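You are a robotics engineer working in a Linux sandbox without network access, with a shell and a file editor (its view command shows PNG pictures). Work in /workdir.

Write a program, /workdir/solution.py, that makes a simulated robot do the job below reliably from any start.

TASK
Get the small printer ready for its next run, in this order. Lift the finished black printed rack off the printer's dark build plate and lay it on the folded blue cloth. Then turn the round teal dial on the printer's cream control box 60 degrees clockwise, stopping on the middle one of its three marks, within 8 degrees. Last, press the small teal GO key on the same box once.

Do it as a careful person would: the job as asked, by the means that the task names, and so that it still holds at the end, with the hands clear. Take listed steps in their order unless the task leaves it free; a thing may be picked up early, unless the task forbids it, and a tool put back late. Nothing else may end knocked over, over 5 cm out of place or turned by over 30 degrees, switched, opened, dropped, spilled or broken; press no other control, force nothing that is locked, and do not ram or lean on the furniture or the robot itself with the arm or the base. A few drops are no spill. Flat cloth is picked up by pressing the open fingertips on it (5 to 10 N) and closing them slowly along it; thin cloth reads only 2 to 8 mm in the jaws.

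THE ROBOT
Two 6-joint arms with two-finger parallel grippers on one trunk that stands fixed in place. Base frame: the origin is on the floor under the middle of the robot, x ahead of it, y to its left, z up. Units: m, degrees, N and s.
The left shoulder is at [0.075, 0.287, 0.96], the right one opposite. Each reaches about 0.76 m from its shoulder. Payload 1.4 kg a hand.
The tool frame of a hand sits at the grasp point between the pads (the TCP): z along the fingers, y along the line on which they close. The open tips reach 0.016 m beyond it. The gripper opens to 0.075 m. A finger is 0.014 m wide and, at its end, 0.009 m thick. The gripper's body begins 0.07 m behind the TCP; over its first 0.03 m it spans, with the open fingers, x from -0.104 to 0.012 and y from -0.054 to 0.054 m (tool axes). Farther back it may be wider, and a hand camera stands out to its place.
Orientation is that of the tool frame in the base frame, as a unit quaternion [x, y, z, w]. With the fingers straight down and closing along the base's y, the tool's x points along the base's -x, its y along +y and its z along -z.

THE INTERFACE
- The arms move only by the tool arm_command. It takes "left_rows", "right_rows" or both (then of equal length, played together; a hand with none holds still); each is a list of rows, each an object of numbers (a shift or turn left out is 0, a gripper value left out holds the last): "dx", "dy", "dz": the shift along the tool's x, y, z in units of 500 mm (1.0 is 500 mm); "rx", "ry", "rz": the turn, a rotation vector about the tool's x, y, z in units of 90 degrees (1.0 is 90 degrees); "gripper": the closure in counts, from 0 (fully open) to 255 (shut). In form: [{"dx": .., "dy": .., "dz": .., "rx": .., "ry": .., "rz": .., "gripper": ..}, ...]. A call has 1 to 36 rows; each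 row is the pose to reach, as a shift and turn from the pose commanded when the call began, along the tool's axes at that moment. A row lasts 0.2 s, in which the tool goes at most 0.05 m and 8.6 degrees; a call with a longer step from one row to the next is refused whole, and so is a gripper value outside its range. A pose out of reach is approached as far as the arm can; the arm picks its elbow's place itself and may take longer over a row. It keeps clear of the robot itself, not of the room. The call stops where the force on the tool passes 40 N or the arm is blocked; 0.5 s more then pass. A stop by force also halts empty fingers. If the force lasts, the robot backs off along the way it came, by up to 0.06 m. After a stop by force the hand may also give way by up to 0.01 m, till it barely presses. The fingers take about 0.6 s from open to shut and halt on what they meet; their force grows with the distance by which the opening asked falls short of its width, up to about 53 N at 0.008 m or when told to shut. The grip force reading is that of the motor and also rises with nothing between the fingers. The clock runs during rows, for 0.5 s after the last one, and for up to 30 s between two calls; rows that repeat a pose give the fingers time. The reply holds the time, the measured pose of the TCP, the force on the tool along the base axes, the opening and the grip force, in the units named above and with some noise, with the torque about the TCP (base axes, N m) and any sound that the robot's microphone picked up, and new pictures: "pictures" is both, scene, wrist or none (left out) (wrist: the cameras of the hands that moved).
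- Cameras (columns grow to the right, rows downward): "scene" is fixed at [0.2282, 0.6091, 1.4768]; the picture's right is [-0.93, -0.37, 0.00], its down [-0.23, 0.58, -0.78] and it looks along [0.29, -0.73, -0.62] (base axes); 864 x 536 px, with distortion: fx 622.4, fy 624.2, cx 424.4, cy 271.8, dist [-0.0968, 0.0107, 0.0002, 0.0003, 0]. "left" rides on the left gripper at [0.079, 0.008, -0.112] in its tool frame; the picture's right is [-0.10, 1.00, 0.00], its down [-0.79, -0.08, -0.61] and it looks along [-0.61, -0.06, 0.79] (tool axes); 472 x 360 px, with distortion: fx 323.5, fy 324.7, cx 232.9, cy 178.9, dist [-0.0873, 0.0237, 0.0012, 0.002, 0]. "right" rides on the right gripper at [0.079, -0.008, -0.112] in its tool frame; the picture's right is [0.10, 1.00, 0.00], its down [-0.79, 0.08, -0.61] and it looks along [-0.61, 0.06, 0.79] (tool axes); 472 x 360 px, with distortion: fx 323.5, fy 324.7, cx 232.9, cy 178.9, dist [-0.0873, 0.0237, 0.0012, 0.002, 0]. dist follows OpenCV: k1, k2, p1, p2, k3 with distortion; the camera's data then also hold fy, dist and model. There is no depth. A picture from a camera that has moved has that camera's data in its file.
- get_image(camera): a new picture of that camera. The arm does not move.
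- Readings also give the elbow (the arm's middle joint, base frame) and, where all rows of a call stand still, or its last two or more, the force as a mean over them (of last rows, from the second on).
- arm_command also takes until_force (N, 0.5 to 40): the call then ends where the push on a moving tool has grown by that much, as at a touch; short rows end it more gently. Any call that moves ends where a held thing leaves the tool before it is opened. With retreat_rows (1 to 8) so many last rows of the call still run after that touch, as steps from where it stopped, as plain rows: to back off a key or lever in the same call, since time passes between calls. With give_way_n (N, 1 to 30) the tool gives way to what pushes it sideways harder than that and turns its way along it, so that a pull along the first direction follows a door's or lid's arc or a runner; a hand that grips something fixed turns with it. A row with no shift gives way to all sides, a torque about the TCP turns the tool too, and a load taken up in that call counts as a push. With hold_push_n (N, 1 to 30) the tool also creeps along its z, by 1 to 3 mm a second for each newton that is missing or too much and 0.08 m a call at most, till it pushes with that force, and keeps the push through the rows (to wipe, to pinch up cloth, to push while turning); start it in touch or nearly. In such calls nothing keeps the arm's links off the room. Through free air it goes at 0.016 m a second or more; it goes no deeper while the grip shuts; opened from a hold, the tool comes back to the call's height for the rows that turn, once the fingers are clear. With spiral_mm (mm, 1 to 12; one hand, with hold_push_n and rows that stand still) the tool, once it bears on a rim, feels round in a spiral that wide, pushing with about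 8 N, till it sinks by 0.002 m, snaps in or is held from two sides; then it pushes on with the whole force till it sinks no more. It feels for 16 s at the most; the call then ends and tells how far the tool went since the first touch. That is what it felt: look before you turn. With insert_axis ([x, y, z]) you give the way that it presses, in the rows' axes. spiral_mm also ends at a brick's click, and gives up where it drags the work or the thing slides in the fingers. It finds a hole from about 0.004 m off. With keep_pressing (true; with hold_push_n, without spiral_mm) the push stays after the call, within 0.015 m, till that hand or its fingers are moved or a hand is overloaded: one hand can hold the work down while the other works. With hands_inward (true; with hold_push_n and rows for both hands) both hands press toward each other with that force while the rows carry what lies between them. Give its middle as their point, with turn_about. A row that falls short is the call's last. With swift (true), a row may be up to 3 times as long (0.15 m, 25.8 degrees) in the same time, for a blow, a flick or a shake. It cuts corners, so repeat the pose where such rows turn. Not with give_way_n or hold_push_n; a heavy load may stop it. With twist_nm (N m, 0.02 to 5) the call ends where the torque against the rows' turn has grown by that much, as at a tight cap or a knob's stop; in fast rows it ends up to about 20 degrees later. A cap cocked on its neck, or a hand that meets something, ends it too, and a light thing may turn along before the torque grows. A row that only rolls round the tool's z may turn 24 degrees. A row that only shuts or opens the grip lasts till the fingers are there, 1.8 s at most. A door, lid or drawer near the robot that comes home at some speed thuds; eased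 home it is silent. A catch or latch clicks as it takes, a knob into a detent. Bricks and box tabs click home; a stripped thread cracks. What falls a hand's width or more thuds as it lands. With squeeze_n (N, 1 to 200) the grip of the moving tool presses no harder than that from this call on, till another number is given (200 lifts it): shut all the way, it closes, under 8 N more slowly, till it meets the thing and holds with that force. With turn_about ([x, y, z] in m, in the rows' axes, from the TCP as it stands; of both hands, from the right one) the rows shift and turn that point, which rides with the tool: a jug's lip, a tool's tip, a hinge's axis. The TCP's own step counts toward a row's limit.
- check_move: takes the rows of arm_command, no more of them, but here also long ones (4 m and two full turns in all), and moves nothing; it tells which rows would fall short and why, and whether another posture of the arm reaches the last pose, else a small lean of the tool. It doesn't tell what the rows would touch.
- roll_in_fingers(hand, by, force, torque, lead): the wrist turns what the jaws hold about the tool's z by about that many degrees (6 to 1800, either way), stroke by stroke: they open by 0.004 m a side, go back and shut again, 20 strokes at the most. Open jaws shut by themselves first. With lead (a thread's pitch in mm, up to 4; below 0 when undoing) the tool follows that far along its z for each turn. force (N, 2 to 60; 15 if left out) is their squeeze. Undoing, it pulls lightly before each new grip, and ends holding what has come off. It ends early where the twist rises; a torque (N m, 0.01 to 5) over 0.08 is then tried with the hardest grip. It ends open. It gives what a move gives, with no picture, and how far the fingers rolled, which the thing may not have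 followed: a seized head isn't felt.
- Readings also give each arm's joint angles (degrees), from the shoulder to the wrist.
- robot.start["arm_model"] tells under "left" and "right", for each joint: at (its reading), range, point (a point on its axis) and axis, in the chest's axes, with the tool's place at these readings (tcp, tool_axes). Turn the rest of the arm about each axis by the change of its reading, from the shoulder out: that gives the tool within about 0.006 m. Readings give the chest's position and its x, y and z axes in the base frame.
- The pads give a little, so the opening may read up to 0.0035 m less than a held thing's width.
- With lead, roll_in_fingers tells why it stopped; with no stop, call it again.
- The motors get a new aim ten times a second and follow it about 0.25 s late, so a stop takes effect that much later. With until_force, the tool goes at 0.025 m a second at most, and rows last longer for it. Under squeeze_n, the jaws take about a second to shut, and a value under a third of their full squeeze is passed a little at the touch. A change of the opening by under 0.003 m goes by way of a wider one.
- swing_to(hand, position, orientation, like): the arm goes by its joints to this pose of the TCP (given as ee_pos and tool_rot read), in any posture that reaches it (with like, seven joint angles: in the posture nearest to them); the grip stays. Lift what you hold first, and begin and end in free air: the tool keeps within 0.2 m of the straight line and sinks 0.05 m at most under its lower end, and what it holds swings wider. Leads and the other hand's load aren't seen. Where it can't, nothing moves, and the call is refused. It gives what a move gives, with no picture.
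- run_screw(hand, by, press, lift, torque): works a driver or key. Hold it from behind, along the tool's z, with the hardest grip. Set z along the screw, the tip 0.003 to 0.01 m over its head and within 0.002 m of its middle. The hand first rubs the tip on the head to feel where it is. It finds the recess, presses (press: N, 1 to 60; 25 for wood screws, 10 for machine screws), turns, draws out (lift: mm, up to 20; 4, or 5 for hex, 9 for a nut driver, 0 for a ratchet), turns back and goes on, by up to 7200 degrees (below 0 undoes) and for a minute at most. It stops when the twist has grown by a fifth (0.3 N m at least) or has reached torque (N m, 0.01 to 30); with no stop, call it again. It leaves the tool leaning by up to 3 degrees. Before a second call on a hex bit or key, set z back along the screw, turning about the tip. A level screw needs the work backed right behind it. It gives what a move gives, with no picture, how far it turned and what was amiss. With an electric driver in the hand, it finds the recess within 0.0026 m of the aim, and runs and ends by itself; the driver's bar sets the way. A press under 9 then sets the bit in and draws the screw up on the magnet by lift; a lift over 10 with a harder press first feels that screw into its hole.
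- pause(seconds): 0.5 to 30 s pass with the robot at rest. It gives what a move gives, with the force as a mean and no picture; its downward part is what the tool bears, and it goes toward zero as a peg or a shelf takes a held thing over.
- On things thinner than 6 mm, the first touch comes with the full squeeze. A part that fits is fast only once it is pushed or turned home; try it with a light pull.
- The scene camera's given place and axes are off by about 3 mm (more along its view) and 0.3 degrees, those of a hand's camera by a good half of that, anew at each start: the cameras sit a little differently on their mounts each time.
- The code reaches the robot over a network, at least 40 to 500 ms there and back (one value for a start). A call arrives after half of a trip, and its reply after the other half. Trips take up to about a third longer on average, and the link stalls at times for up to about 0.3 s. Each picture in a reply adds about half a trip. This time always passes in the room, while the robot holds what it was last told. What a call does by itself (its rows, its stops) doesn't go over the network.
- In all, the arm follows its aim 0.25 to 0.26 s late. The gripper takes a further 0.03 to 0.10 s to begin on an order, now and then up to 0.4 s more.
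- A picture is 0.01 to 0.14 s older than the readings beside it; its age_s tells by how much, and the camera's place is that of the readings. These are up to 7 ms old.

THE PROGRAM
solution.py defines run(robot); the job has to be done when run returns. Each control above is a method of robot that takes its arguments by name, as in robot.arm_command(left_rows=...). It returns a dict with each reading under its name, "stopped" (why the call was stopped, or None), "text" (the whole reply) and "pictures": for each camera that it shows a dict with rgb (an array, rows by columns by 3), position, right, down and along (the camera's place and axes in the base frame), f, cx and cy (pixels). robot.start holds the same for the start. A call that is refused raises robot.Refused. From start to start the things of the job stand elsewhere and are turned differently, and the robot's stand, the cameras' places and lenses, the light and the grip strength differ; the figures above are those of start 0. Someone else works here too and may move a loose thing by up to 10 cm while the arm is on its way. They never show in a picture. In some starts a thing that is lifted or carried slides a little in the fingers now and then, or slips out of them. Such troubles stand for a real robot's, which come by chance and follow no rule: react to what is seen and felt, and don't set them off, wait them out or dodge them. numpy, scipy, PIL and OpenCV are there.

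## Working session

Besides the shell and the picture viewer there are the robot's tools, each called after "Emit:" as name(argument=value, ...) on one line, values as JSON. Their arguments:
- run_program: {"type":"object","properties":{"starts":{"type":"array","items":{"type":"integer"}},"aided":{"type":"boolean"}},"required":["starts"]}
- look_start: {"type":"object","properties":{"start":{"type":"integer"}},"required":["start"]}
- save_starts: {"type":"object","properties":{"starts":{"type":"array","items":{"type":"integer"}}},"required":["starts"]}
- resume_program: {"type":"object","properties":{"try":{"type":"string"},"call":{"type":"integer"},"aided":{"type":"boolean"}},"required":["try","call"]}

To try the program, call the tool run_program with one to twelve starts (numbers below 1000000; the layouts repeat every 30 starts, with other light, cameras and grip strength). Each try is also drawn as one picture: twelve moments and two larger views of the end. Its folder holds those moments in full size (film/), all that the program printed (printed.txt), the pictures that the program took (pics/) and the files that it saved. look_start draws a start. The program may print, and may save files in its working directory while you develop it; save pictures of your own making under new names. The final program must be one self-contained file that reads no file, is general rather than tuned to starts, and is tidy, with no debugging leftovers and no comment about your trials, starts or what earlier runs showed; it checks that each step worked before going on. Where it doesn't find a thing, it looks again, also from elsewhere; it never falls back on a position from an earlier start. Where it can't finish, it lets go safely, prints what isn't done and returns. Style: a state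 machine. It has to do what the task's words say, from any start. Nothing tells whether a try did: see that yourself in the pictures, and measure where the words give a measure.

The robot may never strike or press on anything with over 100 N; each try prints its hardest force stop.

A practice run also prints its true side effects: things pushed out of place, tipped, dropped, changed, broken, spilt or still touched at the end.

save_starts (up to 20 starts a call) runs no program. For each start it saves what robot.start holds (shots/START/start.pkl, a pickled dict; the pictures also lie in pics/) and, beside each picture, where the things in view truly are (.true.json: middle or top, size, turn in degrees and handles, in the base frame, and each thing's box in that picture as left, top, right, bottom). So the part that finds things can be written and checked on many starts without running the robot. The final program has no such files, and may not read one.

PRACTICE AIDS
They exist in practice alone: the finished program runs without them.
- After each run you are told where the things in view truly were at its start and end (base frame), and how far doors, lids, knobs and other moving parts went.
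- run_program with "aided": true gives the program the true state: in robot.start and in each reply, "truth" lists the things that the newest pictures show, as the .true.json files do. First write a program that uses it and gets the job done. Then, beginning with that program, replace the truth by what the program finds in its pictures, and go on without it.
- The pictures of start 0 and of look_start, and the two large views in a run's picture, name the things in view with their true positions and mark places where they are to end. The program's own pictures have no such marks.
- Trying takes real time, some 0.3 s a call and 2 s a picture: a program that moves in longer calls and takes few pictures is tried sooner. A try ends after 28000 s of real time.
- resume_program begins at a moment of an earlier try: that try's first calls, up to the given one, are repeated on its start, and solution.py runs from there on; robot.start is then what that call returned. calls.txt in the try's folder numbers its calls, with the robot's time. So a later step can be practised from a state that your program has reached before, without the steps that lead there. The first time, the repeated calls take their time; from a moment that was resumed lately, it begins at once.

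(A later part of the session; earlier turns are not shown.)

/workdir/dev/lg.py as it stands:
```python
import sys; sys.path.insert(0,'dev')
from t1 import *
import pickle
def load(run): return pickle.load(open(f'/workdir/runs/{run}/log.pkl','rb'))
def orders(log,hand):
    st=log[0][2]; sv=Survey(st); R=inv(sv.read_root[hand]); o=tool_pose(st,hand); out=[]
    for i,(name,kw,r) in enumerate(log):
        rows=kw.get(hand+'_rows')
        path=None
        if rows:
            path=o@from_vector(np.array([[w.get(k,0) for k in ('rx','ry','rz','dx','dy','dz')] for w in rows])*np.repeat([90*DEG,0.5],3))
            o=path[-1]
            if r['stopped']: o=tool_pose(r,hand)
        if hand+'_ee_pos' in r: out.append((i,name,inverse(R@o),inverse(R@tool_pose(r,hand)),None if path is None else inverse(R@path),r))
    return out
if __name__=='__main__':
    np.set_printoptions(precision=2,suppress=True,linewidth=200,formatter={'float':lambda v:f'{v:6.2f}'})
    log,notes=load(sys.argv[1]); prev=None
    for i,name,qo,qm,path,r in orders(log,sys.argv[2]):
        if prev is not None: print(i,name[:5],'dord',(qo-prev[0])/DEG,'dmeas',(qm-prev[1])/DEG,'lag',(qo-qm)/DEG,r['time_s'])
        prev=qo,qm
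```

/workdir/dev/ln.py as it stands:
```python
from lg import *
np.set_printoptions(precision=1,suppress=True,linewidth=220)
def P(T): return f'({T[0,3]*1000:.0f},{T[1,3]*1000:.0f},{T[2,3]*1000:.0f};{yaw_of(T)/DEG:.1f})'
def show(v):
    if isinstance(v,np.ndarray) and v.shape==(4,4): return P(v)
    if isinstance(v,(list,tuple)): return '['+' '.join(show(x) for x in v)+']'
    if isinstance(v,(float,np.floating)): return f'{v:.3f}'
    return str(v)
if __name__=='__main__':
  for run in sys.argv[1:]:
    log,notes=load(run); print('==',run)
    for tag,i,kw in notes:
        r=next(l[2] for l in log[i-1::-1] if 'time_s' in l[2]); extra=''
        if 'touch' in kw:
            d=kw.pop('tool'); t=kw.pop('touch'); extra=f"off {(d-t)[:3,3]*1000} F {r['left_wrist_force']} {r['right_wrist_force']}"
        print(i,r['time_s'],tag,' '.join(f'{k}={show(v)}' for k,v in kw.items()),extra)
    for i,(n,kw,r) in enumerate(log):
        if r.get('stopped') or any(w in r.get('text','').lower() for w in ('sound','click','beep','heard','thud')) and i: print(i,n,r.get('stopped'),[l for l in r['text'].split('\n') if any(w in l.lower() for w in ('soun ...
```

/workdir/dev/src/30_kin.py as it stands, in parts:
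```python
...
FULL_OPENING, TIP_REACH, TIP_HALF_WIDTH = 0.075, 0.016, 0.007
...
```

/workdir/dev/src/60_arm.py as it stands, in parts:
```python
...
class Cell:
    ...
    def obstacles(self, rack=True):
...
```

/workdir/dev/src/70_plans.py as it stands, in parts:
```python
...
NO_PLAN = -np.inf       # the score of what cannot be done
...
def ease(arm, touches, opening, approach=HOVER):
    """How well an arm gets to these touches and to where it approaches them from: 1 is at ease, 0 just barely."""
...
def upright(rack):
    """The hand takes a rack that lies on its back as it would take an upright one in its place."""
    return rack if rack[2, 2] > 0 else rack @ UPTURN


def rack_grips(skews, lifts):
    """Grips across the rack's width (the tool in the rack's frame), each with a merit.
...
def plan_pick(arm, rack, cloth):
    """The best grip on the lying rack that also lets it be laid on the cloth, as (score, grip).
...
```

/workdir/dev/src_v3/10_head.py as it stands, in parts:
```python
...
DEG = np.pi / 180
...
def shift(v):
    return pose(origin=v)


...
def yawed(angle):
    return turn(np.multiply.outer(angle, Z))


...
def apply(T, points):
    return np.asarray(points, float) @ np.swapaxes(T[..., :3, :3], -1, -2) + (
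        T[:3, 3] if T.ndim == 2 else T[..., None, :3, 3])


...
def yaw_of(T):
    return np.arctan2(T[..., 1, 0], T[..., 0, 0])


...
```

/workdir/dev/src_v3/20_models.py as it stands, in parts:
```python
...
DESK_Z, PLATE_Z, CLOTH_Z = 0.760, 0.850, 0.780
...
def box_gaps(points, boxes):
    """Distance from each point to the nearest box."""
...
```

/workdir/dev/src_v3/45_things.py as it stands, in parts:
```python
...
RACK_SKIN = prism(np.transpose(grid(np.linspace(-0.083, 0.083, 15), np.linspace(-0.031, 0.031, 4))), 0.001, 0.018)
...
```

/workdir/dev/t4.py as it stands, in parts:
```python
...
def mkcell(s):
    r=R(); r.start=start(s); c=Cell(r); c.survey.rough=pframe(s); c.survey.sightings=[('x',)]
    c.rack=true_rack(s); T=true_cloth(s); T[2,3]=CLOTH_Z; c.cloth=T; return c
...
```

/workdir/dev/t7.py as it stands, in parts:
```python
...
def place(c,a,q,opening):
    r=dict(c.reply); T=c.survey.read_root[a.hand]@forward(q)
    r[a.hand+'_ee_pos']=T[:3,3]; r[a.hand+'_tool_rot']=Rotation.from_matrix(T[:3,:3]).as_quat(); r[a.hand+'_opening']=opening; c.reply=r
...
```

Emit:
run_program(starts=[71,88,65,66,76,77,75,79])

```text
start 71: the program ran to its end; ended at 209 s after 106 calls; force stops 0; side effects: none; picture: runs/034_start71/film.png
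truly, at the start (base frame, m): printed tool rack middle [0.719, -0.028, 0.86], turned 45.0 degrees; folded cleaning cloth middle [0.393, 0.221, 0.77], turned -43.0 degrees; small printer dial middle [0.535, 0.053, 0.803], turned to 0.0 degrees (shut 0.0, open 120.0); go key middle [0.562, 0.012, 0.794], slid to -0.0 (shut 0.0, open 0.002); small printer type key middle [0.585, 0.032, 0.805], slid to -0.0 (shut 0.0, open 0.002); small printer feed tube middle [0.655, 0.193, 1.117]; usb stick middle [0.368, 0.46, 0.764], turned -25.0 degrees
truly, at the end (base frame, m): printed tool rack middle [0.4, 0.224, 0.79], turned 30.0 degrees; folded cleaning cloth middle [0.393, 0.221, 0.77], turned -43.0 degrees; small printer dial middle [0.535, 0.053, 0.803], turned to 59.9 degrees (shut 0.0, open 120.0); go key middle [0.562, 0.012, 0.794], slid to -0.0 (shut 0.0, open 0.002); art brush middle [0.211, 0.607, 0.765], turned -43.0 degrees; usb stick middle [0.368, 0.46, 0.764], turned -25.0 degrees; printed enclosure middle [0.35, 0.59, 0.771], turned -45.0 degrees; marker pen middle [0.216, 0.64, 0.769], turned -48.0 degrees; printed plaque middle [0.267, 0.67, 0.767], turned -45.0 degrees; nozzle dish middle [0.428, 0.52, 0.767], turned 45.0 degrees; dryer dial middle [0.369, 0.669, 0.784], turned to 0.0 degrees (shut 0.0, open 120.0); dryer start key middle [0.33, 0.718, 0.786], slid to -0.0 (shut 0.0, open 0.002); filler tin lid middle [0.129, 0.716, 0.762], turned -20.0 degrees; filler tin middle [0.198, 0.742, 0.771], turned -45.0 degrees; printed sensor case middle [0.474, 0.594, 0.768], turned -54.0 degrees; crimson pla spool middle [0.555, 0.414, 0.81], turned -25.0 degrees
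truly, parts that move: small printer dial turns from 0 (shut) to 120 (open) degrees: 0 at the start, 0 to 59.9 on the way, 59.9 at the end; go key slides from 0 (shut) to 2 (open) mm: -0 at the start, -0 to 2 on the way, -0 at the end; small printer type key slides from 0 (shut) to 2 (open) mm: -0 at the start, -0 to -0 on the way, -0 at the end; dryer dial turns from 0 (shut) to 120 (open) degrees: 0 at the start, 0 to 0 on the way, 0 at the end; dryer start key slides from 0 (shut) to 2 (open) mm: -0 at the start, -0 to -0 on the way, -0 at the end; small printer head slides from -15 (shut) to 210 (open) mm: 0 at the start, 0 to 0 on the way, 0 at the end; small printer bed slides from 0 (shut) to 170 (open) mm: 0 at the start, 0 to 0.1 on the way, 0.1 at the end; small printer beam slides from -80 (shut) to 80 (open) mm: 0 at the start, 0 to 0 on the way, 0 at the end
The printer is ready.

start 88: the program ran to its end; ended at 197 s after 104 calls; force stops 0; side effects: none; picture: runs/034_start88/film.png
truly, at the start (base frame, m): printed tool rack middle [0.675, -0.196, 0.86], turned 4.0 degrees; folded cleaning cloth middle [0.552, 0.284, 0.77], turned -110.0 degrees; small printer dial middle [0.565, 0.109, 0.803], turned to 0.0 degrees (shut 0.0, open 120.0); go key middle [0.556, 0.061, 0.794], slid to -0.0 (shut 0.0, open 0.002); large printer cord middle [0.64, -0.339, 0.717]; slate build plate middle [0.658, -0.111, 0.849], turned -90.0 degrees; small printer bed middle [0.657, -0.106, 0.837], slid to 0.0 (shut 0.0, open 0.17); small printer type key middle [0.586, 0.059, 0.805], slid to -0.0 (shut 0.0, open 0.002); large printer type key middle [0.703, -0.556, 0.813], slid to -0.0 (shut 0.0, open 0.002); home key middle [0.721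, -0.556, 0.822], slid to -0.0 (shut 0.0, open 0.002); large printer power switch middle [0.75, -0.523, 0.801], turned to -12.0 degrees (shut -12.0, open 12.0)
truly, at the end (base frame, m): printed tool rack middle [0.554, 0.289, 0.79], turned 39.0 degrees; folded cleaning cloth middle [0.552, 0.284, 0.77], turned -110.0 degrees; small printer dial middle [0.565, 0.109, 0.803], turned to 61.5 degrees (shut 0.0, open 120.0); go key middle [0.556, 0.061, 0.794], slid to -0.0 (shut 0.0, open 0.002)
truly, parts that move: small printer dial turns from 0 (shut) to 120 (open) degrees: 0 at the start, 0 to 61.5 on the way, 61.5 at the end; go key slides from 0 (shut) to 2 (open) mm: -0 at the start, -0 to 1.4 on the way, -0 at the end; small printer bed slides from 0 (shut) to 170 (open) mm: 0 at the start, 0 to 0 on the way, 0 at the end; small printer type key slides from 0 (shut) to 2 (open) mm: -0 at the start, -0 to -0 on the way, -0 at the end; large printer type key slides from 0 (shut) to 2 (open) mm: -0 at the start, -0 to -0 on the way, -0 at the end; home key slides from 0 (shut) to 2 (open) mm: -0 at the start, -0 to -0 on the way, -0 at the end; large printer power switch turns from -12 (shut) to 12 (open) degrees: -12 at the start, -12 to -12 on the way, -12 at the end; small printer head slides from -15 (shut) to 210 (open) mm: 0 at the start, 0 to 0 on the way, 0 at the end
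The printer is ready.

start 65: the program ran to its end; ended at 216 s after 114 calls; force stops 0; side effects: none; picture: runs/034_start65/film.png
truly, at the start (base frame, m): printed tool rack middle [0.71, -0.1, 0.86], turned -38.0 degrees; folded cleaning cloth middle [0.399, 0.171, 0.77], turned -178.0 degrees; small printer dial middle [0.57, 0.017, 0.803], turned to 0.0 degrees (shut 0.0, open 120.0); go key middle [0.597, -0.023, 0.794], slid to -0.0 (shut 0.0, open 0.002); small printer type key middle [0.62, -0.004, 0.805], slid to -0.0 (shut 0.0, open 0.002); small printer feed tube middle [0.691, 0.157, 1.117]; usb stick middle [0.403, 0.424, 0.764], turned -25.0 degrees
truly, at the end (base frame, m): printed tool rack middle [0.41, 0.172, 0.79], turned 44.0 degrees; folded cleaning cloth middle [0.399, 0.171, 0.77], turned -178.0 degrees; small printer dial middle [0.57, 0.017, 0.803], turned to 59.2 degrees (shut 0.0, open 120.0); go key middle [0.597, -0.023, 0.794], slid to -0.0 (shut 0.0, open 0.002); art brush middle [0.246, 0.571, 0.765], turned -43.0 degrees; marker pen middle [0.251, 0.605, 0.769], turned -48.0 degrees; printed enclosure middle [0.385, 0.555, 0.771], turned -45.0 degrees; usb stick middle [0.403, 0.424, 0.764], turned -25.0 degrees; printed plaque middle [0.302, 0.634, 0.767], turned -45.0 degrees; filler tin lid middle [0.165, 0.681, 0.762], turned -20.0 degrees; dryer dial middle [0.404, 0.634, 0.784], turned to 0.0 degrees (shut 0.0, open 120.0); nozzle dish middle [0.463, 0.484, 0.767], turned 45.0 degrees; filler tin middle [0.233, 0.707, 0.771], turned -45.0 degrees; dryer start key middle [0.365, 0.683, 0.786], slid to -0.0 (shut 0.0, open 0.002); bench scale tare button middle [0.109, 0.738, 0.779],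 slid to -0.0 (shut 0.0, open 0.002); printed sensor case middle [0.509, 0.559, 0.768], turned -54.0 degrees
truly, parts that move: small printer dial turns from 0 (shut) to 120 (open) degrees: 0 at the start, 0 to 59.2 on the way, 59.2 at the end; go key slides from 0 (shut) to 2 (open) mm: -0 at the start, -0 to 1.5 on the way, -0 at the end; small printer type key slides from 0 (shut) to 2 (open) mm: -0 at the start, -0 to -0 on the way, -0 at the end; dryer dial turns from 0 (shut) to 120 (open) degrees: 0 at the start, 0 to 0 on the way, 0 at the end; dryer start key slides from 0 (shut) to 2 (open) mm: -0 at the start, -0 to -0 on the way, -0 at the end; bench scale tare button slides from 0 (shut) to 2 (open) mm: -0 at the start, -0 to -0 on the way, -0 at the end; small printer power switch turns from -12 (shut) to 12 (open) degrees: 12 at the start, 12 to 12 on the way, 12 at the end; small printer bed slides from 0 (shut) to 170 (open) mm: 0 at the start, 0 to 0 on the way, -0 at the end
The printer is ready.

start 66: the program ran to its end; ended at 204 s after 110 calls; force stops 0; side effects: none; picture: runs/034_start66/film.png
truly, at the start (base frame, m): printed tool rack middle [0.7, -0.168, 0.86], turned 132.0 degrees; folded cleaning cloth middle [0.412, 0.069, 0.77], turned 126.0 degrees; small printer dial middle [0.57, -0.053, 0.803], turned to 0.0 degrees (shut 0.0, open 120.0); go key middle [0.597, -0.094, 0.794], slid to -0.0 (shut 0.0, open 0.002); usb stick middle [0.403, 0.354, 0.764], turned -25.0 degrees; printed enclosure middle [0.385, 0.485, 0.771], turned -45.0 degrees; nozzle dish middle [0.463, 0.414, 0.767], turned 45.0 degrees; art brush middle [0.246, 0.501, 0.765], turned -43.0 degrees; marker pen middle [0.251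, 0.534, 0.769], turned -48.0 degrees; crimson pla spool middle [0.59, 0.308, 0.81], turned -25.0 degrees; dryer dial middle [0.404, 0.563, 0.784], turned to 0.0 degrees (shut 0.0, open 120.0); printed plaque middle [0.302, 0.564, 0.767], turned -45.0 degrees; printed sensor case middle [0.509, 0.488, 0.768], turned -54.0 degrees; dryer start key middle [0.365, 0.612, 0.786], slid to -0.0 (shut 0.0, open 0.002); small printer type key middle [0.62, -0.074, 0.805], slid to -0.0 (shut 0.0, open 0.002); glue stick middle [0.534, 0.569, 0.808], turned -45.0 degrees
truly, at the end (base frame, m): printed tool rack middle [0.431, 0.076, 0.79], turned -106.0 degrees; folded cleaning cloth middle [0.411, 0.069, 0.77], turned 126.0 degrees; small printer dial middle [0.57, -0.053, 0.803], turned to 59.0 degrees (shut 0.0, open 120.0); go key middle [0.597, -0.094, 0.794], slid to -0.0 (shut 0.0, open 0.002); art brush middle [0.246, 0.501, 0.765], turned -43.0 degrees; marker pen middle [0.251, 0.534, 0.769], turned -48.0 degrees; printed plaque middle [0.302, 0.564, 0.767], turned -45.0 degrees; printed enclosure middle [0.385, 0.485, 0.771], turned -45.0 degrees; filler tin lid middle [0.165, 0.61, 0.762], turned -20.0 degrees; filler tin middle [0.233, 0.636, 0.771], turned -45.0 degrees; dryer dial middle [0.404, 0.563, 0.784], turned to 0.0 degrees (shut 0.0, open 120.0); dryer start key middle [0.365, 0.612, 0.786], slid to -0.0 (shut 0.0, open 0.002); usb stick middle [0.403, 0.354, 0.764], turned -25.0 degrees; bench scale tare button middle [0.109, 0.668, 0.779], slid to -0.0 (shut 0.0, open 0.002); nozzle dish middle [0.463, 0.414, 0.767], turned 45.0 degrees; dryer lid middle [0.442, 0.712, 0.884], turned to -0.0 degrees (shut 0.0, open 95.0)
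truly, parts that move: small printer dial turns from 0 (shut) to 120 (open) degrees: 0 at the start, 0 to 59.1 on the way, 59 at the end; go key slides from 0 (shut) to 2 (open) mm: -0 at the start, -0 to 2 on the way, -0 at the end; dryer dial turns from 0 (shut) to 120 (open) degrees: 0 at the start, 0 to 0 on the way, 0 at the end; dryer start key slides from 0 (shut) to 2 (open) mm: -0 at the start, -0 to -0 on the way, -0 at the end; small printer type key slides from 0 (shut) to 2 (open) mm: -0 at the start, -0 to -0 on the way, -0 at the end; bench scale tare button slides from 0 (shut) to 2 (open) mm: -0 at the start, -0 to -0 on the way, -0 at the end; dryer lid turns from 0 (shut) to 95 (open) degrees: -0 at the start, -0 to -0 on the way, -0 at the end; small printer bed slides from 0 (shut) to 170 (open) mm: 0 at the start, 0 to 0 on the way, 0 at the end
The printer is ready.

start 76: the program ran to its end; ended at 233 s after 115 calls; force stops 0; side effects: none; picture: runs/034_start76/film.png
truly, at the start (base frame, m): printed tool rack middle [0.716, -0.114, 0.86], turned 141.0 degrees; folded cleaning cloth middle [0.362, 0.214, 0.77], turned -179.0 degrees; small printer dial middle [0.57, 0.017, 0.803], turned to 0.0 degrees (shut 0.0, open 120.0); go key middle [0.597, -0.023, 0.794], slid to -0.0 (shut 0.0, open 0.002); small printer type key middle [0.62, -0.003, 0.805], slid to -0.0 (shut 0.0, open 0.002); usb stick middle [0.403, 0.424, 0.764], turned -25.0 degrees; small printer feed tube middle [0.691, 0.158, 1.117]
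truly, at the end (base frame, m): printed tool rack middle [0.388, 0.2, 0.79], turned -161.0 degrees; folded cleaning cloth middle [0.362, 0.214, 0.77], turned -179.0 degrees; small printer dial middle [0.57, 0.017, 0.803], turned to 60.8 degrees (shut 0.0, open 120.0); go key middle [0.597, -0.023, 0.794], slid to -0.0 (shut 0.0, open 0.002); art brush middle [0.246, 0.571, 0.765], turned -43.0 degrees; marker pen middle [0.251, 0.605, 0.769], turned -48.0 degrees; printed enclosure middle [0.385, 0.555, 0.771], turned -45.0 degrees; usb stick middle [0.403, 0.424, 0.764], turned -25.0 degrees; printed plaque middle [0.302, 0.634, 0.767], turned -45.0 degrees; filler tin lid middle [0.164, 0.681, 0.762], turned -20.0 degrees; dryer dial middle [0.404, 0.634, 0.784], turned to 0.0 degrees (shut 0.0, open 120.0); nozzle dish middle [0.463, 0.485, 0.767], turned 45.0 degrees; filler tin middle [0.233, 0.707, 0.771], turned -45.0 degrees; dryer start key middle [0.365, 0.683, 0.786], slid to -0.0 (shut 0.0, open 0.002); bench scale tare button middle [0.109, 0.738, 0.779], slid to -0.0 (shut 0.0, open 0.002); printed sensor case middle [0.509, 0.559, 0.768], turned -54.0 degrees
truly, parts that move: small printer dial turns from 0 (shut) to 120 (open) degrees: 0 at the start, 0 to 60.8 on the way, 60.8 at the end; go key slides from 0 (shut) to 2 (open) mm: -0 at the start, -0 to 2 on the way, -0 at the end; small printer type key slides from 0 (shut) to 2 (open) mm: -0 at the start, -0 to -0 on the way, -0 at the end; dryer dial turns from 0 (shut) to 120 (open) degrees: 0 at the start, 0 to 0 on the way, 0 at the end; dryer start key slides from 0 (shut) to 2 (open) mm: -0 at the start, -0 to -0 on the way, -0 at the end; bench scale tare button slides from 0 (shut) to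 2 (open) mm: -0 at the start, -0 to -0 on the way, -0 at the end; small printer bed slides from 0 (shut) to 170 (open) mm: 0 at the start, 0 to 0 on the way, 0 at the end; small printer head slides from -15 (shut) to 210 (open) mm: 0 at the start, 0 to 0 on the way, 0 at the end
The printer is ready.

start 77: the program ran to its end; ended at 334 s after 143 calls; force stops 0; side effects: none; picture: runs/034_start77/film.png
truly, at the start (base frame, m): printed tool rack middle [0.689, -0.229, 0.86], turned 132.0 degrees; folded cleaning cloth middle [0.365, 0.041, 0.77], turned -160.0 degrees; small printer dial middle [0.5, -0.053, 0.803], turned to 0.0 degrees (shut 0.0, open 120.0); go key middle [0.527, -0.094, 0.794], slid to -0.0 (shut 0.0, open 0.002); usb stick middle [0.332, 0.354, 0.764], turned -25.0 degrees; brass nozzle middle [0.383, 0.405, 0.769], turned -45.0 degrees; nozzle dish middle [0.392, 0.414, 0.767], turned 45.0 degrees; brass nozzle middle [0.4, 0.422, 0.769], turned -45.0 degrees; crimson pla spool middle [0.52, 0.308, 0.81], turned -25.0 degrees; printed enclosure middle [0.314, 0.484, 0.771], turned -45.0 degrees; art brush middle [0.175, 0.501, 0.765], turned -43.0 degrees; printed sensor case middle [0.438, 0.488, 0.768], turned -54.0 degrees; dryer dial middle [0.334, 0.563, 0.784], turned to 0.0 degrees (shut 0.0, open 120.0); marker pen middle [0.18, 0.534, 0.769], turned -48.0 degrees; small printer type key middle [0.549, -0.074, 0.805], slid to -0.0 (shut 0.0, open 0.002); printed plaque middle [0.231, 0.564, 0.767], turned -45.0 degrees
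truly, at the end (base frame, m): printed tool rack middle [0.375, 0.042, 0.79], turned -114.0 degrees; folded cleaning cloth middle [0.365, 0.041, 0.77], turned -160.0 degrees; small printer dial middle [0.5, -0.053, 0.803], turned to 58.8 degrees (shut 0.0, open 120.0); go key middle [0.527, -0.094, 0.794], slid to -0.0 (shut 0.0, open 0.002); art brush middle [0.175, 0.501, 0.765], turned -43.0 degrees; printed enclosure middle [0.314, 0.484, 0.771], turned -45.0 degrees; marker pen middle [0.18, 0.534, 0.769], turned -48.0 degrees; printed plaque middle [0.231, 0.564, 0.767], turned -45.0 degrees; dryer dial middle [0.334, 0.563, 0.784], turned to 0.0 degrees (shut 0.0, open 120.0); dryer start key middle [0.294, 0.612, 0.786], slid to -0.0 (shut 0.0, open 0.002); usb stick middle [0.332, 0.354, 0.764], turned -25.0 degrees; brass nozzle middle [0.383, 0.405, 0.769], turned -45.0 degrees; brass nozzle middle [0.4, 0.422, 0.769], turned -45.0 degrees; nozzle dish middle [0.392, 0.414, 0.767], turned 45.0 degrees; filler tin middle [0.162, 0.636, 0.771], turned -45.0 degrees; filler tin lid middle [0.094, 0.61, 0.762], turned -20.0 degrees
truly, parts that move: small printer dial turns from 0 (shut) to 120 (open) degrees: 0 at the start, 0 to 58.9 on the way, 58.8 at the end; go key slides from 0 (shut) to 2 (open) mm: -0 at the start, -0 to 2 on the way, -0 at the end; dryer dial turns from 0 (shut) to 120 (open) degrees: 0 at the start, 0 to 0 on the way, 0 at the end; small printer type key slides from 0 (shut) to 2 (open) mm: -0 at the start, -0 to -0 on the way, -0 at the end; dryer start key slides from 0 (shut) to 2 (open) mm: -0 at the start, -0 to -0 on the way, -0 at the end; small printer bed slides from 0 (shut) to 170 (open) mm: 0 at the start, 0 to 0.4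 on the way, 0.4 at the end; small printer head slides from -15 (shut) to 210 (open) mm: 0 at the start, 0 to 0 on the way, 0 at the end; small printer power switch turns from -12 (shut) to 12 (open) degrees: 12 at the start, 12 to 12 on the way, 12 at the end
lay_rack: the rack has slipped out
recover: the right arm was stopped: stopped in row 1 (right hand): the held thing left the tool; the commanded pose is now the measured one
The printer is ready.

start 75: the program ran to its end; ended at 302 s after 146 calls; force stops 0; side effects: none; picture: runs/034_start75/film.png
truly, at the start (base frame, m): printed tool rack middle [0.79, -0.098, 0.86], turned 45.0 degrees; folded cleaning cloth middle [0.38, 0.168, 0.77], turned 43.0 degrees; small printer dial middle [0.606, -0.018, 0.803], turned to 0.0 degrees (shut 0.0, open 120.0); go key middle [0.633, -0.058, 0.794], slid to -0.0 (shut 0.0, open 0.002); usb stick middle [0.438, 0.389, 0.764], turned -25.0 degrees; small printer type key middle [0.655, -0.039, 0.805], slid to -0.0 (shut 0.0, open 0.002)
truly, at the end (base frame, m): printed tool rack middle [0.391, 0.168, 0.79], turned 90.0 degrees; folded cleaning cloth middle [0.38, 0.168, 0.77], turned 43.0 degrees; small printer dial middle [0.606, -0.018, 0.803], turned to 58.8 degrees (shut 0.0, open 120.0); go key middle [0.633, -0.058, 0.794], slid to -0.0 (shut 0.0, open 0.002); art brush middle [0.281, 0.536, 0.765], turned -43.0 degrees; marker pen middle [0.286, 0.569, 0.769], turned -48.0 degrees; printed plaque middle [0.337, 0.599, 0.767], turned -45.0 degrees; filler tin lid middle [0.2, 0.646, 0.762], turned -20.0 degrees; printed enclosure middle [0.421, 0.52, 0.771], turned -45.0 degrees; filler tin middle [0.268, 0.672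, 0.771], turned -45.0 degrees; usb stick middle [0.438, 0.389, 0.764], turned -25.0 degrees; bench scale tare button middle [0.144, 0.703, 0.779], slid to -0.0 (shut 0.0, open 0.002); dryer start key middle [0.4, 0.648, 0.786], slid to -0.0 (shut 0.0, open 0.002); dryer dial middle [0.44, 0.598, 0.784], turned to 0.0 degrees (shut 0.0, open 120.0); nozzle dish middle [0.498, 0.449, 0.767], turned 45.0 degrees; dryer lid middle [0.478, 0.747, 0.884], turned to -0.0 degrees (shut 0.0, open 95.0)
truly, parts that move: small printer dial turns from 0 (shut) to 120 (open) degrees: 0 at the start, 0 to 58.8 on the way, 58.8 at the end; go key slides from 0 (shut) to 2 (open) mm: -0 at the start, -0 to 1.7 on the way, -0 at the end; small printer type key slides from 0 (shut) to 2 (open) mm: -0 at the start, -0 to -0 on the way, -0 at the end; bench scale tare button slides from 0 (shut) to 2 (open) mm: -0 at the start, -0 to -0 on the way, -0 at the end; dryer start key slides from 0 (shut) to 2 (open) mm: -0 at the start, -0 to -0 on the way, -0 at the end; dryer dial turns from 0 (shut) to 120 (open) degrees: 0 at the start, 0 to 0 on the way, 0 at the end; dryer lid turns from 0 (shut) to 95 (open) degrees: -0 at the start, -0 to -0 on the way, -0 at the end; small printer bed slides from 0 (shut) to 170 (open) mm: 0 at the start, 0 to 0.1 on the way, 0.1 at the end
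lay_rack: the right arm was stopped: stopped in row 10 (right hand): the held thing left the tool; the commanded pose is now the measured one
The printer is ready.

start 79: the program ran to its end; ended at 202 s after 106 calls; force stops 0; side effects: none; picture: runs/034_start79/film.png
truly, at the start (base frame, m): printed tool rack middle [0.573, -0.253, 0.86], turned 174.0 degrees; folded cleaning cloth middle [0.493, 0.288, 0.77], turned 125.0 degrees; small printer dial middle [0.515, 0.059, 0.803], turned to 0.0 degrees (shut 0.0, open 120.0); go key middle [0.506, 0.011, 0.794], slid to -0.0 (shut 0.0, open 0.002); small printer type key middle [0.536, 0.009, 0.805], slid to -0.0 (shut 0.0, open 0.002); small printer feed tube middle [0.7, 0.073, 1.117]; large printer cord middle [0.59, -0.389, 0.717]
truly, at the end (base frame, m): printed tool rack middle [0.495, 0.293, 0.79], turned -152.0 degrees; folded cleaning cloth middle [0.493, 0.288, 0.77], turned 125.0 degrees; small printer dial middle [0.515, 0.059, 0.803], turned to 59.6 degrees (shut 0.0, open 120.0); go key middle [0.506, 0.011, 0.794], slid to -0.0 (shut 0.0, open 0.002)
truly, parts that move: small printer dial turns from 0 (shut) to 120 (open) degrees: 0 at the start, 0 to 59.6 on the way, 59.6 at the end; go key slides from 0 (shut) to 2 (open) mm: -0 at the start, -0 to 1.9 on the way, -0 at the end; small printer type key slides from 0 (shut) to 2 (open) mm: -0 at the start, -0 to -0 on the way, -0 at the end; small printer head slides from -15 (shut) to 210 (open) mm: 0 at the start, 0 to 0 on the way, 0 at the end; small printer bed slides from 0 (shut) to 170 (open) mm: 0 at the start, 0 to 0 on the way, 0 at the end; small printer power switch turns from -12 (shut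) to 12 (open) degrees: 12 at the start, 12 to 12 on the way, 12 at the end; small printer beam slides from -80 (shut) to 80 (open) mm: 0 at the start, 0 to 0 on the way, 0 at the end; large printer power switch turns from -12 (shut) to 12 (open) degrees: -12 at the start, -12 to -12 on the way, -12 at the end
The printer is ready.
```

```bash
cd /workdir; python dev/ln.py 034_start77 034_start75 034_start76 034_start88 | cut -c1-260
```

```text
== 034_start77
7 10.0 panel ok=True 
11 21.3 panel ok=True 
14 26.7 panel ok=True 
17 33.5 panel ok=True 
19 35.5 cloth cloth=(-30,152,780;63.0) match=0.098 
22 41.2 cloth cloth=(-30,160,780;69.0) match=0.813 
24 43.3 racks fits=[[(7,-258,850;86.8) 0.750] [(52,-109,850;0.8) 0.387]] 
27 50.8 racks fits=[[(8,-259,850;87.0) 0.670] [(9,-259,850;87.1) 0.669]] 
31 63.5 racks fits=[[(8,-261,850;87.1) 0.640] [(8,-261,850;87.0) 0.639]] 
39 87.8 racks fits=[[(8,-259,850;86.8) 0.708] [(8,-259,850;86.8) 0.707]] 
39 87.8 hover rack=(8,-261,850;87.1) seen=(8,-259,850;86.8) fit=0.708 own=0.286 
42 95.2 down height=0.002 
43 97.2 shut opening=0.063 grip=(64,0,15;4.0) off [ 1.1 -3.7  4.3] F [0.6, 0.3, 0.9] [-0.4, 0.4, 2.5]
44 100.1 trouble text=the rack has slipped out 
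46 102.4 trouble text=the right arm was stopped: stopped in row 1 (right hand): the held thing left the tool; the commanded pose is now the measured one 
51 108.9 cloth cloth=(-30,154,780;66.0) match=0.609 
54 115.4 cloth cloth=(-34,156,780;66.0) match=0.855 
56 117.5 racks fits=[[(8,-252,850;87.5) 0.753] [(53,-109,850;0.6) 0.401]] 
59 128.0 racks fits=[[(10,-253,850;88.2) 0.759] [(10,-253,850;88.3) 0.759]] 
63 152.9 racks fits=[[(10,-253,850;88.3) 0.731] [(10,-253,850;88.3) 0.730]] 
70 181.8 racks fits=[[(8,-252,850;87.5) 0.657] [(8,-252,850;87.7) 0.655]] 
70 181.8 hover rack=(10,-253,850;88.3) seen=(8,-252,850;87.5) fit=0.657 own=0.328 
73 192.8 down height=0.002 
74 194.8 shut opening=0.062 grip=(48,-0,14;-0.0) off [ 2.  -3.3  4.4] F [0.5, 0.7, 0.5] [5.2, 3.9, 3.8]
81 210.0 overcloth here=0.705 best=(-36,156,780;63.0) there=0.709 opening=0.062 
86 218.7 down height=0.003 opening=0.062 
93 231.0 laid fit=0.850 rack=(-23,156,780;-158.7) cloth=(-34,156,780;66.0) 
96 238.6 panel ok=True 
96 238.6 pointer angle=1.041 
104 256.4 down height=-0.002 
105 257.8 shut opening=0.033 off [ 1.9  0.4 -2.4] F [0.6, 0.6, -0.3] [-2.6, -2.0, 2.6]
113 272.7 panel ok=True 
113 272.7 pointer angle=0.022 
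116 277.2 panel ok=True 
120 288.6 panel ok=True 
134 309.3 press bearing=0.015 off [ 2.2 -0.5  0.6] F [-0.1, 0.4, 0.3] [-1.2, -1.5, 5.7]
139 317.8 panel ok=True 
143 328.4 panel ok=True 
143 328.4 display same=0.249 clicks=1 
45 arm_command stopped in row 1 (right hand): the held thing left the tool; the commanded pose is now the measured one []
105 arm_command None ['heard: click']
133 arm_command None ['heard: click']
== 034_start75
7 9.7 panel ok=True 
11 19.4 panel ok=True 
14 24.1 panel ok=True 
17 27.6 panel ok=True 
19 29.1 cloth cloth=(-32,288,780;0.0) match=0.744 
21 30.8 racks fits=[[(72,-187,850;-0.1) 0.766] [(193,-265,850;90.1) 0.221]] 
24 36.1 racks fits=[[(74,-190,850;-0.0) 0.696] [(74,-190,850;0.1) 0.696]] 
28 47.5 racks fits=[[(73,-189,850;0.1) 0.672] [(73,-189,850;0.1) 0.672]] 
35 63.4 racks fits=[[(73,-187,850;0.1) 0.695] [(72,-187,850;0.1) 0.693]] 
35 63.4 hover rack=(73,-189,850;0.1) seen=(73,-187,850;0.1) fit=0.695 own=0.620 
38 69.2 down height=0.002 
39 70.9 shut opening=0.062 grip=(-72,-0,11;180.0) off [ 2.5 -0.7  3.9] F [1.0, 1.3, 1.0] [-4.4, -1.1, 2.9]
41 75.7 trouble text=the right arm was stopped: stopped in row 10 (right hand): the held thing left the tool; the commanded pose is now the measured one 
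45 79.3 cloth cloth=(-32,286,780;0.0) match=0.886 
47 80.8 racks fits=[[(89,-140,850;3.9) 0.769] [(136,-66,760;-2.1) 0.390]] 
50 92.0 racks fits=[[(89,-139,852;3.2) 0.660] [(92,-141,850;3.6) 0.648]] 
54 123.5 racks fits=[[(90,-140,850;3.5) 0.637] [(90,-141,850;3.3) 0.625]] 
64 166.0 racks fits=[[(89,-140,850;3.4) 0.667] [(89,-140,850;3.3) 0.665]] 
64 166.0 hover rack=(90,-141,850;3.3) seen=(89,-140,850;3.4) fit=0.667 own=0.284 
67 174.8 down height=0.001 
68 176.5 shut opening=0.063 grip=(-64,-0,12;180.0) off [ 2.  -2.3  3.4] F [0.2, -0.3, 0.4] [-7.9, -0.5, 3.3]
75 187.1 overcloth here=0.312 best=(-32,288,780;0.0) there=0.314 opening=0.063 
79 193.0 down height=0.011 opening=0.063 
86 203.5 laid fit=0.810 rack=(-23,284,780;44.6) cloth=(-34,290,780;0.0) 
89 209.8 panel ok=True 
89 209.8 pointer angle=1.053 
105 231.9 down height=-0.002 
106 233.6 shut opening=0.032 off [ 2.8  0.5 -1.7] F [1.1, -0.2, 0.9] [-1.2, -0.9, 3.2]
114 247.8 panel ok=True 
114 247.8 pointer angle=0.013 
117 250.9 panel ok=True 
121 260.6 panel ok=True 
140 284.7 press bearing=0.013 off [ 1.5 -0.7  0.7] F [0.1, 0.0, -0.2] [2.1, 1.0, 3.4]
145 294.6 panel ok=True 
145 294.6 display same=0.293 clicks=1 
40 arm_command stopped in row 10 (right hand): the held thing left the tool; the commanded pose is now the measured one []
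106 arm_command None ['heard: click']
139 arm_command None ['heard: click']
== 034_start76
7 10.2 panel ok=True 
10 14.7 panel ok=True 
14 24.2 panel ok=True 
17 29.1 panel ok=True 
19 30.9 cloth cloth=(-8,280,780;45.0) match=0.399 
22 35.4 cloth cloth=(-8,284,780;45.0) match=0.907 
24 37.4 racks fits=[[(10,-196,850;95.5) 0.630] [(-29,-201,850;-88.3) 0.242]] 
27 44.3 racks fits=[[(8,-199,850;95.0) 0.680] [(8,-199,850;95.0) 0.680]] 
31 57.6 racks fits=[[(8,-199,850;95.0) 0.471] [(8,-199,850;94.9) 0.471]] 
34 70.0 racks fits=[[(34,-242,850;94.7) 0.485] [(-1,-249,850;-84.7) 0.347]] 
37 83.0 racks fits=[[(34,-243,850;94.6) 0.696] [(34,-243,850;94.7) 0.695]] 
44 101.7 racks fits=[[(33,-241,850;94.4) 0.720] [(33,-241,850;94.5) 0.720]] 
44 101.7 hover rack=(34,-243,850;94.6) seen=(33,-241,850;94.4) fit=0.720 own=0.222 
47 108.2 down height=0.002 
48 110.1 shut opening=0.064 grip=(69,6,12;24.0) off [ 3.5 -0.4  3.9] F [0.9, 0.2, 0.4] [1.9, 0.7, 2.7]
56 124.9 overcloth here=0.455 best=(-10,280,780;45.0) there=0.473 opening=0.062 
63 134.8 down height=-0.001 opening=0.062 
70 146.9 laid fit=0.762 rack=(-3,258,780;153.8) cloth=(-10,282,780;45.0) 
73 154.4 panel ok=True 
73 154.4 pointer angle=1.054 
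79 168.4 down height=0.000 
80 169.7 shut opening=0.033 off [ 0.4 -0.1  0.8] F [-0.2, 0.2, 0.0] [-1.6, -0.7, 1.9]
88 184.9 panel ok=True 
88 184.9 pointer angle=-0.015 
91 188.4 panel ok=True 
95 198.7 panel ok=True 
109 216.9 press bearing=0.018 off [2.  0.3 0.8] F [-0.7, -1.0, -0.4] [0.2, -0.8, 4.4]
114 225.0 panel ok=True 
114 225.0 display same=0.293 clicks=1 
80 arm_command None ['heard: click']
108 arm_command None ['heard: click']
== 034_start88
7 11.2 panel ok=True 
11 20.8 panel ok=True 
14 24.8 panel ok=True 
18 34.8 panel ok=True 
20 36.4 cloth cloth=(-18,178,780;69.0) match=0.925 
22 38.2 racks fits=[[(97,-248,850;-176.7) 0.466] [(199,-288,850;-67.4) 0.267]] 
25 44.4 racks fits=[[(109,-307,850;5.0) 0.525] [(101,-273,850;-175.1) 0.412]] 
29 60.5 racks fits=[[(108,-305,850;3.4) 0.572] [(108,-305,850;3.5) 0.572]] 
37 76.9 racks fits=[[(109,-307,850;4.9) 0.498] [(98,-248,850;-176.5) 0.402]] 
37 76.9 hover rack=(108,-305,850;3.4) seen=(109,-307,850;4.9) fit=0.498 own=0.322 
39 82.7 down height=-0.001 
40 84.4 shut opening=0.062 grip=(-56,-0,14;180.0) off [ 1.7 -0.9  1.7] F [0.6, -0.5, -0.1] [1.4, 0.7, 1.7]
47 96.4 overcloth here=0.608 best=(-18,178,780;69.0) there=0.608 opening=0.062 
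51 102.8 down height=0.005 opening=0.062 
58 113.7 laid fit=0.742 rack=(-12,181,780;39.0) cloth=(-14,174,780;69.0) 
61 120.3 panel ok=True 
61 120.3 pointer angle=1.051 
72 137.7 down height=-0.003 
73 138.9 shut opening=0.032 off [ 2.8  1.1 -2.5] F [0.6, 0.1, 0.5] [-0.1, 1.1, 3.7]
81 154.7 panel ok=True 
81 154.7 pointer angle=-0.024 
84 158.0 panel ok=True 
98 179.8 press bearing=0.011 off [ 1.  -0.3  0.9] F [0.2, 1.0, -0.2] [1.8, 1.9, 2.7]
103 188.7 panel ok=True 
103 188.7 display same=0.277 clicks=1 
73 arm_command None ['heard: click']
97 arm_command None ['heard: click']
```

```bash
cd /workdir; cat > dev/drop7.py <<'E'
from t7 import *
import pickle
O=pickle.load(open('dev/outc.pkl','rb')); part=int(sys.argv[1]); C={}
res=[]
for k,(s,T,E,kind) in enumerate(O):
    if k%2!=part: continue
    if kind=='.' and (T[1,3]<-0.13 or E[2,3]>0.775) : res.append((k,kind,9)); continue
    if s not in C:
        c=mkcell(s); place(c,c.arms['left'],np.array([45,-15,95,70,0,0])*DEG,0.075); place(c,c.arms['right'],np.array([-45,-15,95,70,0,0])*DEG,0.075); C[s]=c
    c=C[s]; c.rack=E
    sc=[plan_pick(c.arms['right'],upright(E),c.cloth)[0]]
    if sc[0]<0: sc.append(plan_pick(c.arms['left'],upright(E),c.cloth)[0])
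    res.append((k,kind,max(sc)))
    if max(sc)<0:
        m=apply(E,(0,0,0.01))*1000
        print(k,s,kind,'from y%.0f'%(T[1,3]*1000),'at (%.0f,%.0f,%.0f)'%tuple(m),'yaw %.0f pitch %.0f roll %.0f'%(yaw_of(E)/DEG,np.degrees(np.arcsin(E[2,0])),np.degrees(np.arctan2(E[2,1],E[2,2]))),'%.2f'%max(sc),flush=True)
print(Counter((kd,'none' if sc==NO_PLAN else 'poor' if sc<0 else 'ok') for k,kd,sc in res))
pickle.dump(res,open(f'/tmp/res{part}.pkl','wb'))
E
export OMP_NUM_THREADS=1 OPENBLAS_NUM_THREADS=1; (python dev/drop7.py 0 > /tmp/d0.txt &  python dev/drop7.py 1 > /tmp/d1.txt; wait); cat /tmp/d0.txt /tmp/d1.txt
```

```text
2 0 l from y102 at (73,86,785) yaw 9 pitch -6 roll 13 -inf
30 1 . from y99 at (97,109,770) yaw 13 pitch -0 roll 0 -0.13
54 3 . from y57 at (114,74,770) yaw -6 pitch -0 roll 0 -inf
56 3 . from y82 at (108,93,770) yaw 4 pitch -0 roll 0 -inf
60 3 . from y91 at (103,105,770) yaw 10 pitch -0 roll -0 -0.35
162 10 l from y67 at (110,79,781) yaw -5 pitch -6 roll 5 -inf
168 10 l from y107 at (82,95,783) yaw 9 pitch -6 roll 9 -inf
178 11 . from y127 at (76,105,770) yaw 1 pitch -0 roll 0 -inf
188 11 . from y92 at (94,96,770) yaw 13 pitch -0 roll -0 -inf
220 13 . from y23 at (152,49,770) yaw -51 pitch -0 roll 0 -0.04
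234 14 . from y76 at (106,86,770) yaw 6 pitch -0 roll 0 -inf
242 15 . from y109 at (82,118,770) yaw 17 pitch -0 roll 0 -0.12
284 17 l from y-57 at (157,-16,804) yaw -139 pitch 21 roll -13 -inf
300 18 l from y93 at (67,98,785) yaw 15 pitch -9 roll 4 -0.05
304 19 . from y80 at (95,90,770) yaw -170 pitch -0 roll 0 -inf
306 19 . from y40 at (125,64,770) yaw 172 pitch 0 roll 0 -inf
314 19 . from y79 at (100,87,770) yaw -170 pitch -0 roll 0 -inf
324 20 . from y64 at (120,60,770) yaw 0 pitch -0 roll -0 -inf
348 21 S from y68 at (112,94,805) yaw 2 pitch -11 roll -90 -inf
360 22 l from y38 at (135,87,781) yaw 11 pitch -6 roll 4 -inf
384 24 . from y-39 at (164,-14,770) yaw 68 pitch -0 roll 0 -inf
394 24 . from y48 at (150,83,770) yaw -1 pitch 0 roll 0 -inf
412 25 . from y46 at (131,61,770) yaw -27 pitch 0 roll 0 -0.24
426 26 . from y56 at (116,63,770) yaw 166 pitch 0 roll 0 -inf
434 27 . from y39 at (148,65,770) yaw -10 pitch -0 roll 0 -inf
456 28 l from y73 at (96,110,783) yaw 17 pitch -7 roll 5 -0.07
Counter({('.', 'ok'): 137, ('l', 'ok'): 67, ('.', 'none'): 13, ('U', 'ok'): 6, ('l', 'none'): 5, ('.', 'poor'): 5, ('r', 'ok'): 4, ('l', 'poor'): 2, ('S', 'none'): 1})
13 0 S from y52 at (134,65,791) yaw 1 pitch -0 roll -66 -inf
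45 2 . from y83 at (104,92,770) yaw 13 pitch -0 roll 0 -inf
57 3 . from y81 at (105,102,770) yaw 13 pitch -0 roll 0 -0.35
73 4 . from y92 at (86,102,770) yaw 1 pitch -0 roll 0 -0.11
79 4 . from y81 at (96,91,770) yaw 8 pitch -0 roll 0 -inf
111 6 U from y-13 at (123,85,768) yaw 166 pitch -0 roll 175 -0.71
133 8 . from y82 at (113,72,770) yaw 171 pitch 0 roll 0 -inf
141 8 U from y105 at (102,90,768) yaw -170 pitch -0 roll 175 -inf
193 12 U from y100 at (83,122,768) yaw 40 pitch -0 roll 175 -0.15
237 14 . from y63 at (104,73,770) yaw -7 pitch 0 roll 0 -inf
245 15 . from y19 at (151,84,770) yaw -2 pitch -0 roll -0 -inf
287 17 . from y60 at (129,66,770) yaw 180 pitch -0 roll 0 -inf
313 19 . from y92 at (88,96,770) yaw -169 pitch -0 roll 0 -inf
351 21 l from y78 at (98,82,788) yaw 5 pitch -11 roll 4 -inf
357 22 l from y34 at (139,78,780) yaw 3 pitch -6 roll 3 -inf
385 24 . from y36 at (131,91,770) yaw 9 pitch -0 roll 0 -inf
399 24 . from y51 at (108,68,770) yaw -14 pitch -0 roll 0 -inf
409 25 U from y42 at (146,98,777) yaw 9 pitch -5 roll -177 -inf
477 29 . from y75 at (102,84,770) yaw -4 pitch 0 roll 0 -inf
Counter({('.', 'ok'): 142, ('l', 'ok'): 54, ('r', 'ok'): 16, ('.', 'none'): 10, ('U', 'ok'): 5, ('S', 'ok'): 4, ('.', 'poor'): 2, ('U', 'poor'): 2, ('U', 'none'): 2, ('l', 'none'): 2, ('S', 'none'): 1})
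```

```bash
cd /workdir; cat > dev/map1.py <<'E'
from t7 import *
skews=np.arange(-24,25,8)*DEG
G=[rack_grips([0],[0]),rack_grips(skews,[0,0.006])]
def quick(a,rack):
    out=[]
    for g,m in G:
        e=ease(a,rack@g,FULL_OPENING); out.append(np.where(e>0,e+m,-9).max())
        if out[-1]>0.3: break
    return max(out)
for s in map(int,sys.argv[1:]):
    c=mkcell(s); place(c,c.arms['left'],np.array([45,-15,95,70,0,0])*DEG,0.075); place(c,c.arms['right'],np.array([-45,-15,95,70,0,0])*DEG,0.075)
    print('layout',s,'cloth',c.cloth[:2,3]*1000)
    for x in (0.08,0.11,0.14):
        for yaw in (-60,-45,-30,-15,0,15):
            line=''
            for y in np.arange(0.02,0.15,0.015):
                r=shift((x,y,DESK_Z))@yawed(yaw*DEG)
                if box_gaps(apply(r,RACK_SKIN)+0.002*Z,c.obstacles(rack=False)).min()<-0.001: line+='     x'; continue
                v=max(quick(a,r) for a in c.arms.values()); line+='     -' if v<-5 else f'{v:6.2f}'
            print(x,f'{yaw:4d}',line,flush=True)
E
export OMP_NUM_THREADS=1 OPENBLAS_NUM_THREADS=1; (python dev/map1.py 14 > /tmp/d0.txt &  python dev/map1.py 9 > /tmp/d1.txt; wait); cat /tmp/d0.txt /tmp/d1.txt
```

```text
layout 14 cloth [ -1.4 250.3]
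0.08  -60      x     x     x     x     x     x     x     x     x
0.08  -45      x     x     x     x     x     x     x     x     x
0.08  -30      x     x     x     x     x     x     x     x     x
0.08  -15      x     x     x     x  0.26     x     x     x     x
0.08    0      x     x     x     x     -  0.09     x     x     x
0.08   15      x     x     x     x     x     -  0.11  0.31     x
0.11  -60      x     x     x     x  0.33  0.55  0.69     x     x
0.11  -45      x     x     x     x  0.73  0.75  0.82     x     x
0.11  -30      x     x     x     x  0.65  0.89  0.97     x     x
0.11  -15      x     x     x     x -0.23  0.54  0.89     x     x
0.11    0      x     x     x     x     - -0.65     x     x     x
0.11   15      x     x     x     x     x     x     x     x     x
0.14  -60      x -0.68 -0.68 -0.62 -0.54 -0.54 -0.54     x     x
0.14  -45      x     x  0.09  0.18  0.21  0.55  0.55     x     x
0.14  -30      x     x     x     x     x     x     x     x     x
0.14  -15      x     x     x     x     x     x     x     x     x
0.14    0      x     x     x     x     -     -     x     x     x
0.14   15      x     x     x     x     x     x     x     x     x
layout 9 cloth [ -0.7 270.8]
0.08  -60      x     x     x     x     x     x     x     x     x
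0.08  -45      x     x     x     x     x     x  1.04     x     x
0.08  -30      x     x     x     x     x  0.94  1.07     x     x
0.08  -15      x     x     x     x  0.30  0.70  1.00     x     x
0.08    0      x     x     x     x     -  0.09  0.58  0.90     x
0.08   15      x     x     x     x     x     -  0.11  0.49     x
0.11  -60      x     x     x     x  0.43  0.55  0.69  0.74  0.74
0.11  -45      x     x     x     x  0.73  0.75  0.82  0.98  0.98
0.11  -30      x     x     x     x  0.65  0.89  0.97  1.03     x
0.11  -15      x     x     x     x -0.17  0.54  0.89     x     x
0.11    0      x     x     x     x     - -0.65     x     x     x
0.11   15      x     x     x     x     x     x     x     x     x
0.14  -60      x -0.68 -0.68 -0.62 -0.54 -0.54 -0.54     x     x
0.14  -45      x     x  0.09  0.26  0.26  0.55  0.55     x     x
0.14  -30      x     x     x     x     x     x     x     x     x
0.14  -15      x     x     x     x     x     x     x     x     x
0.14    0      x     x     x     x     -     -     x     x     x
0.14   15      x     x     x     x     x     x     x     x     x
```

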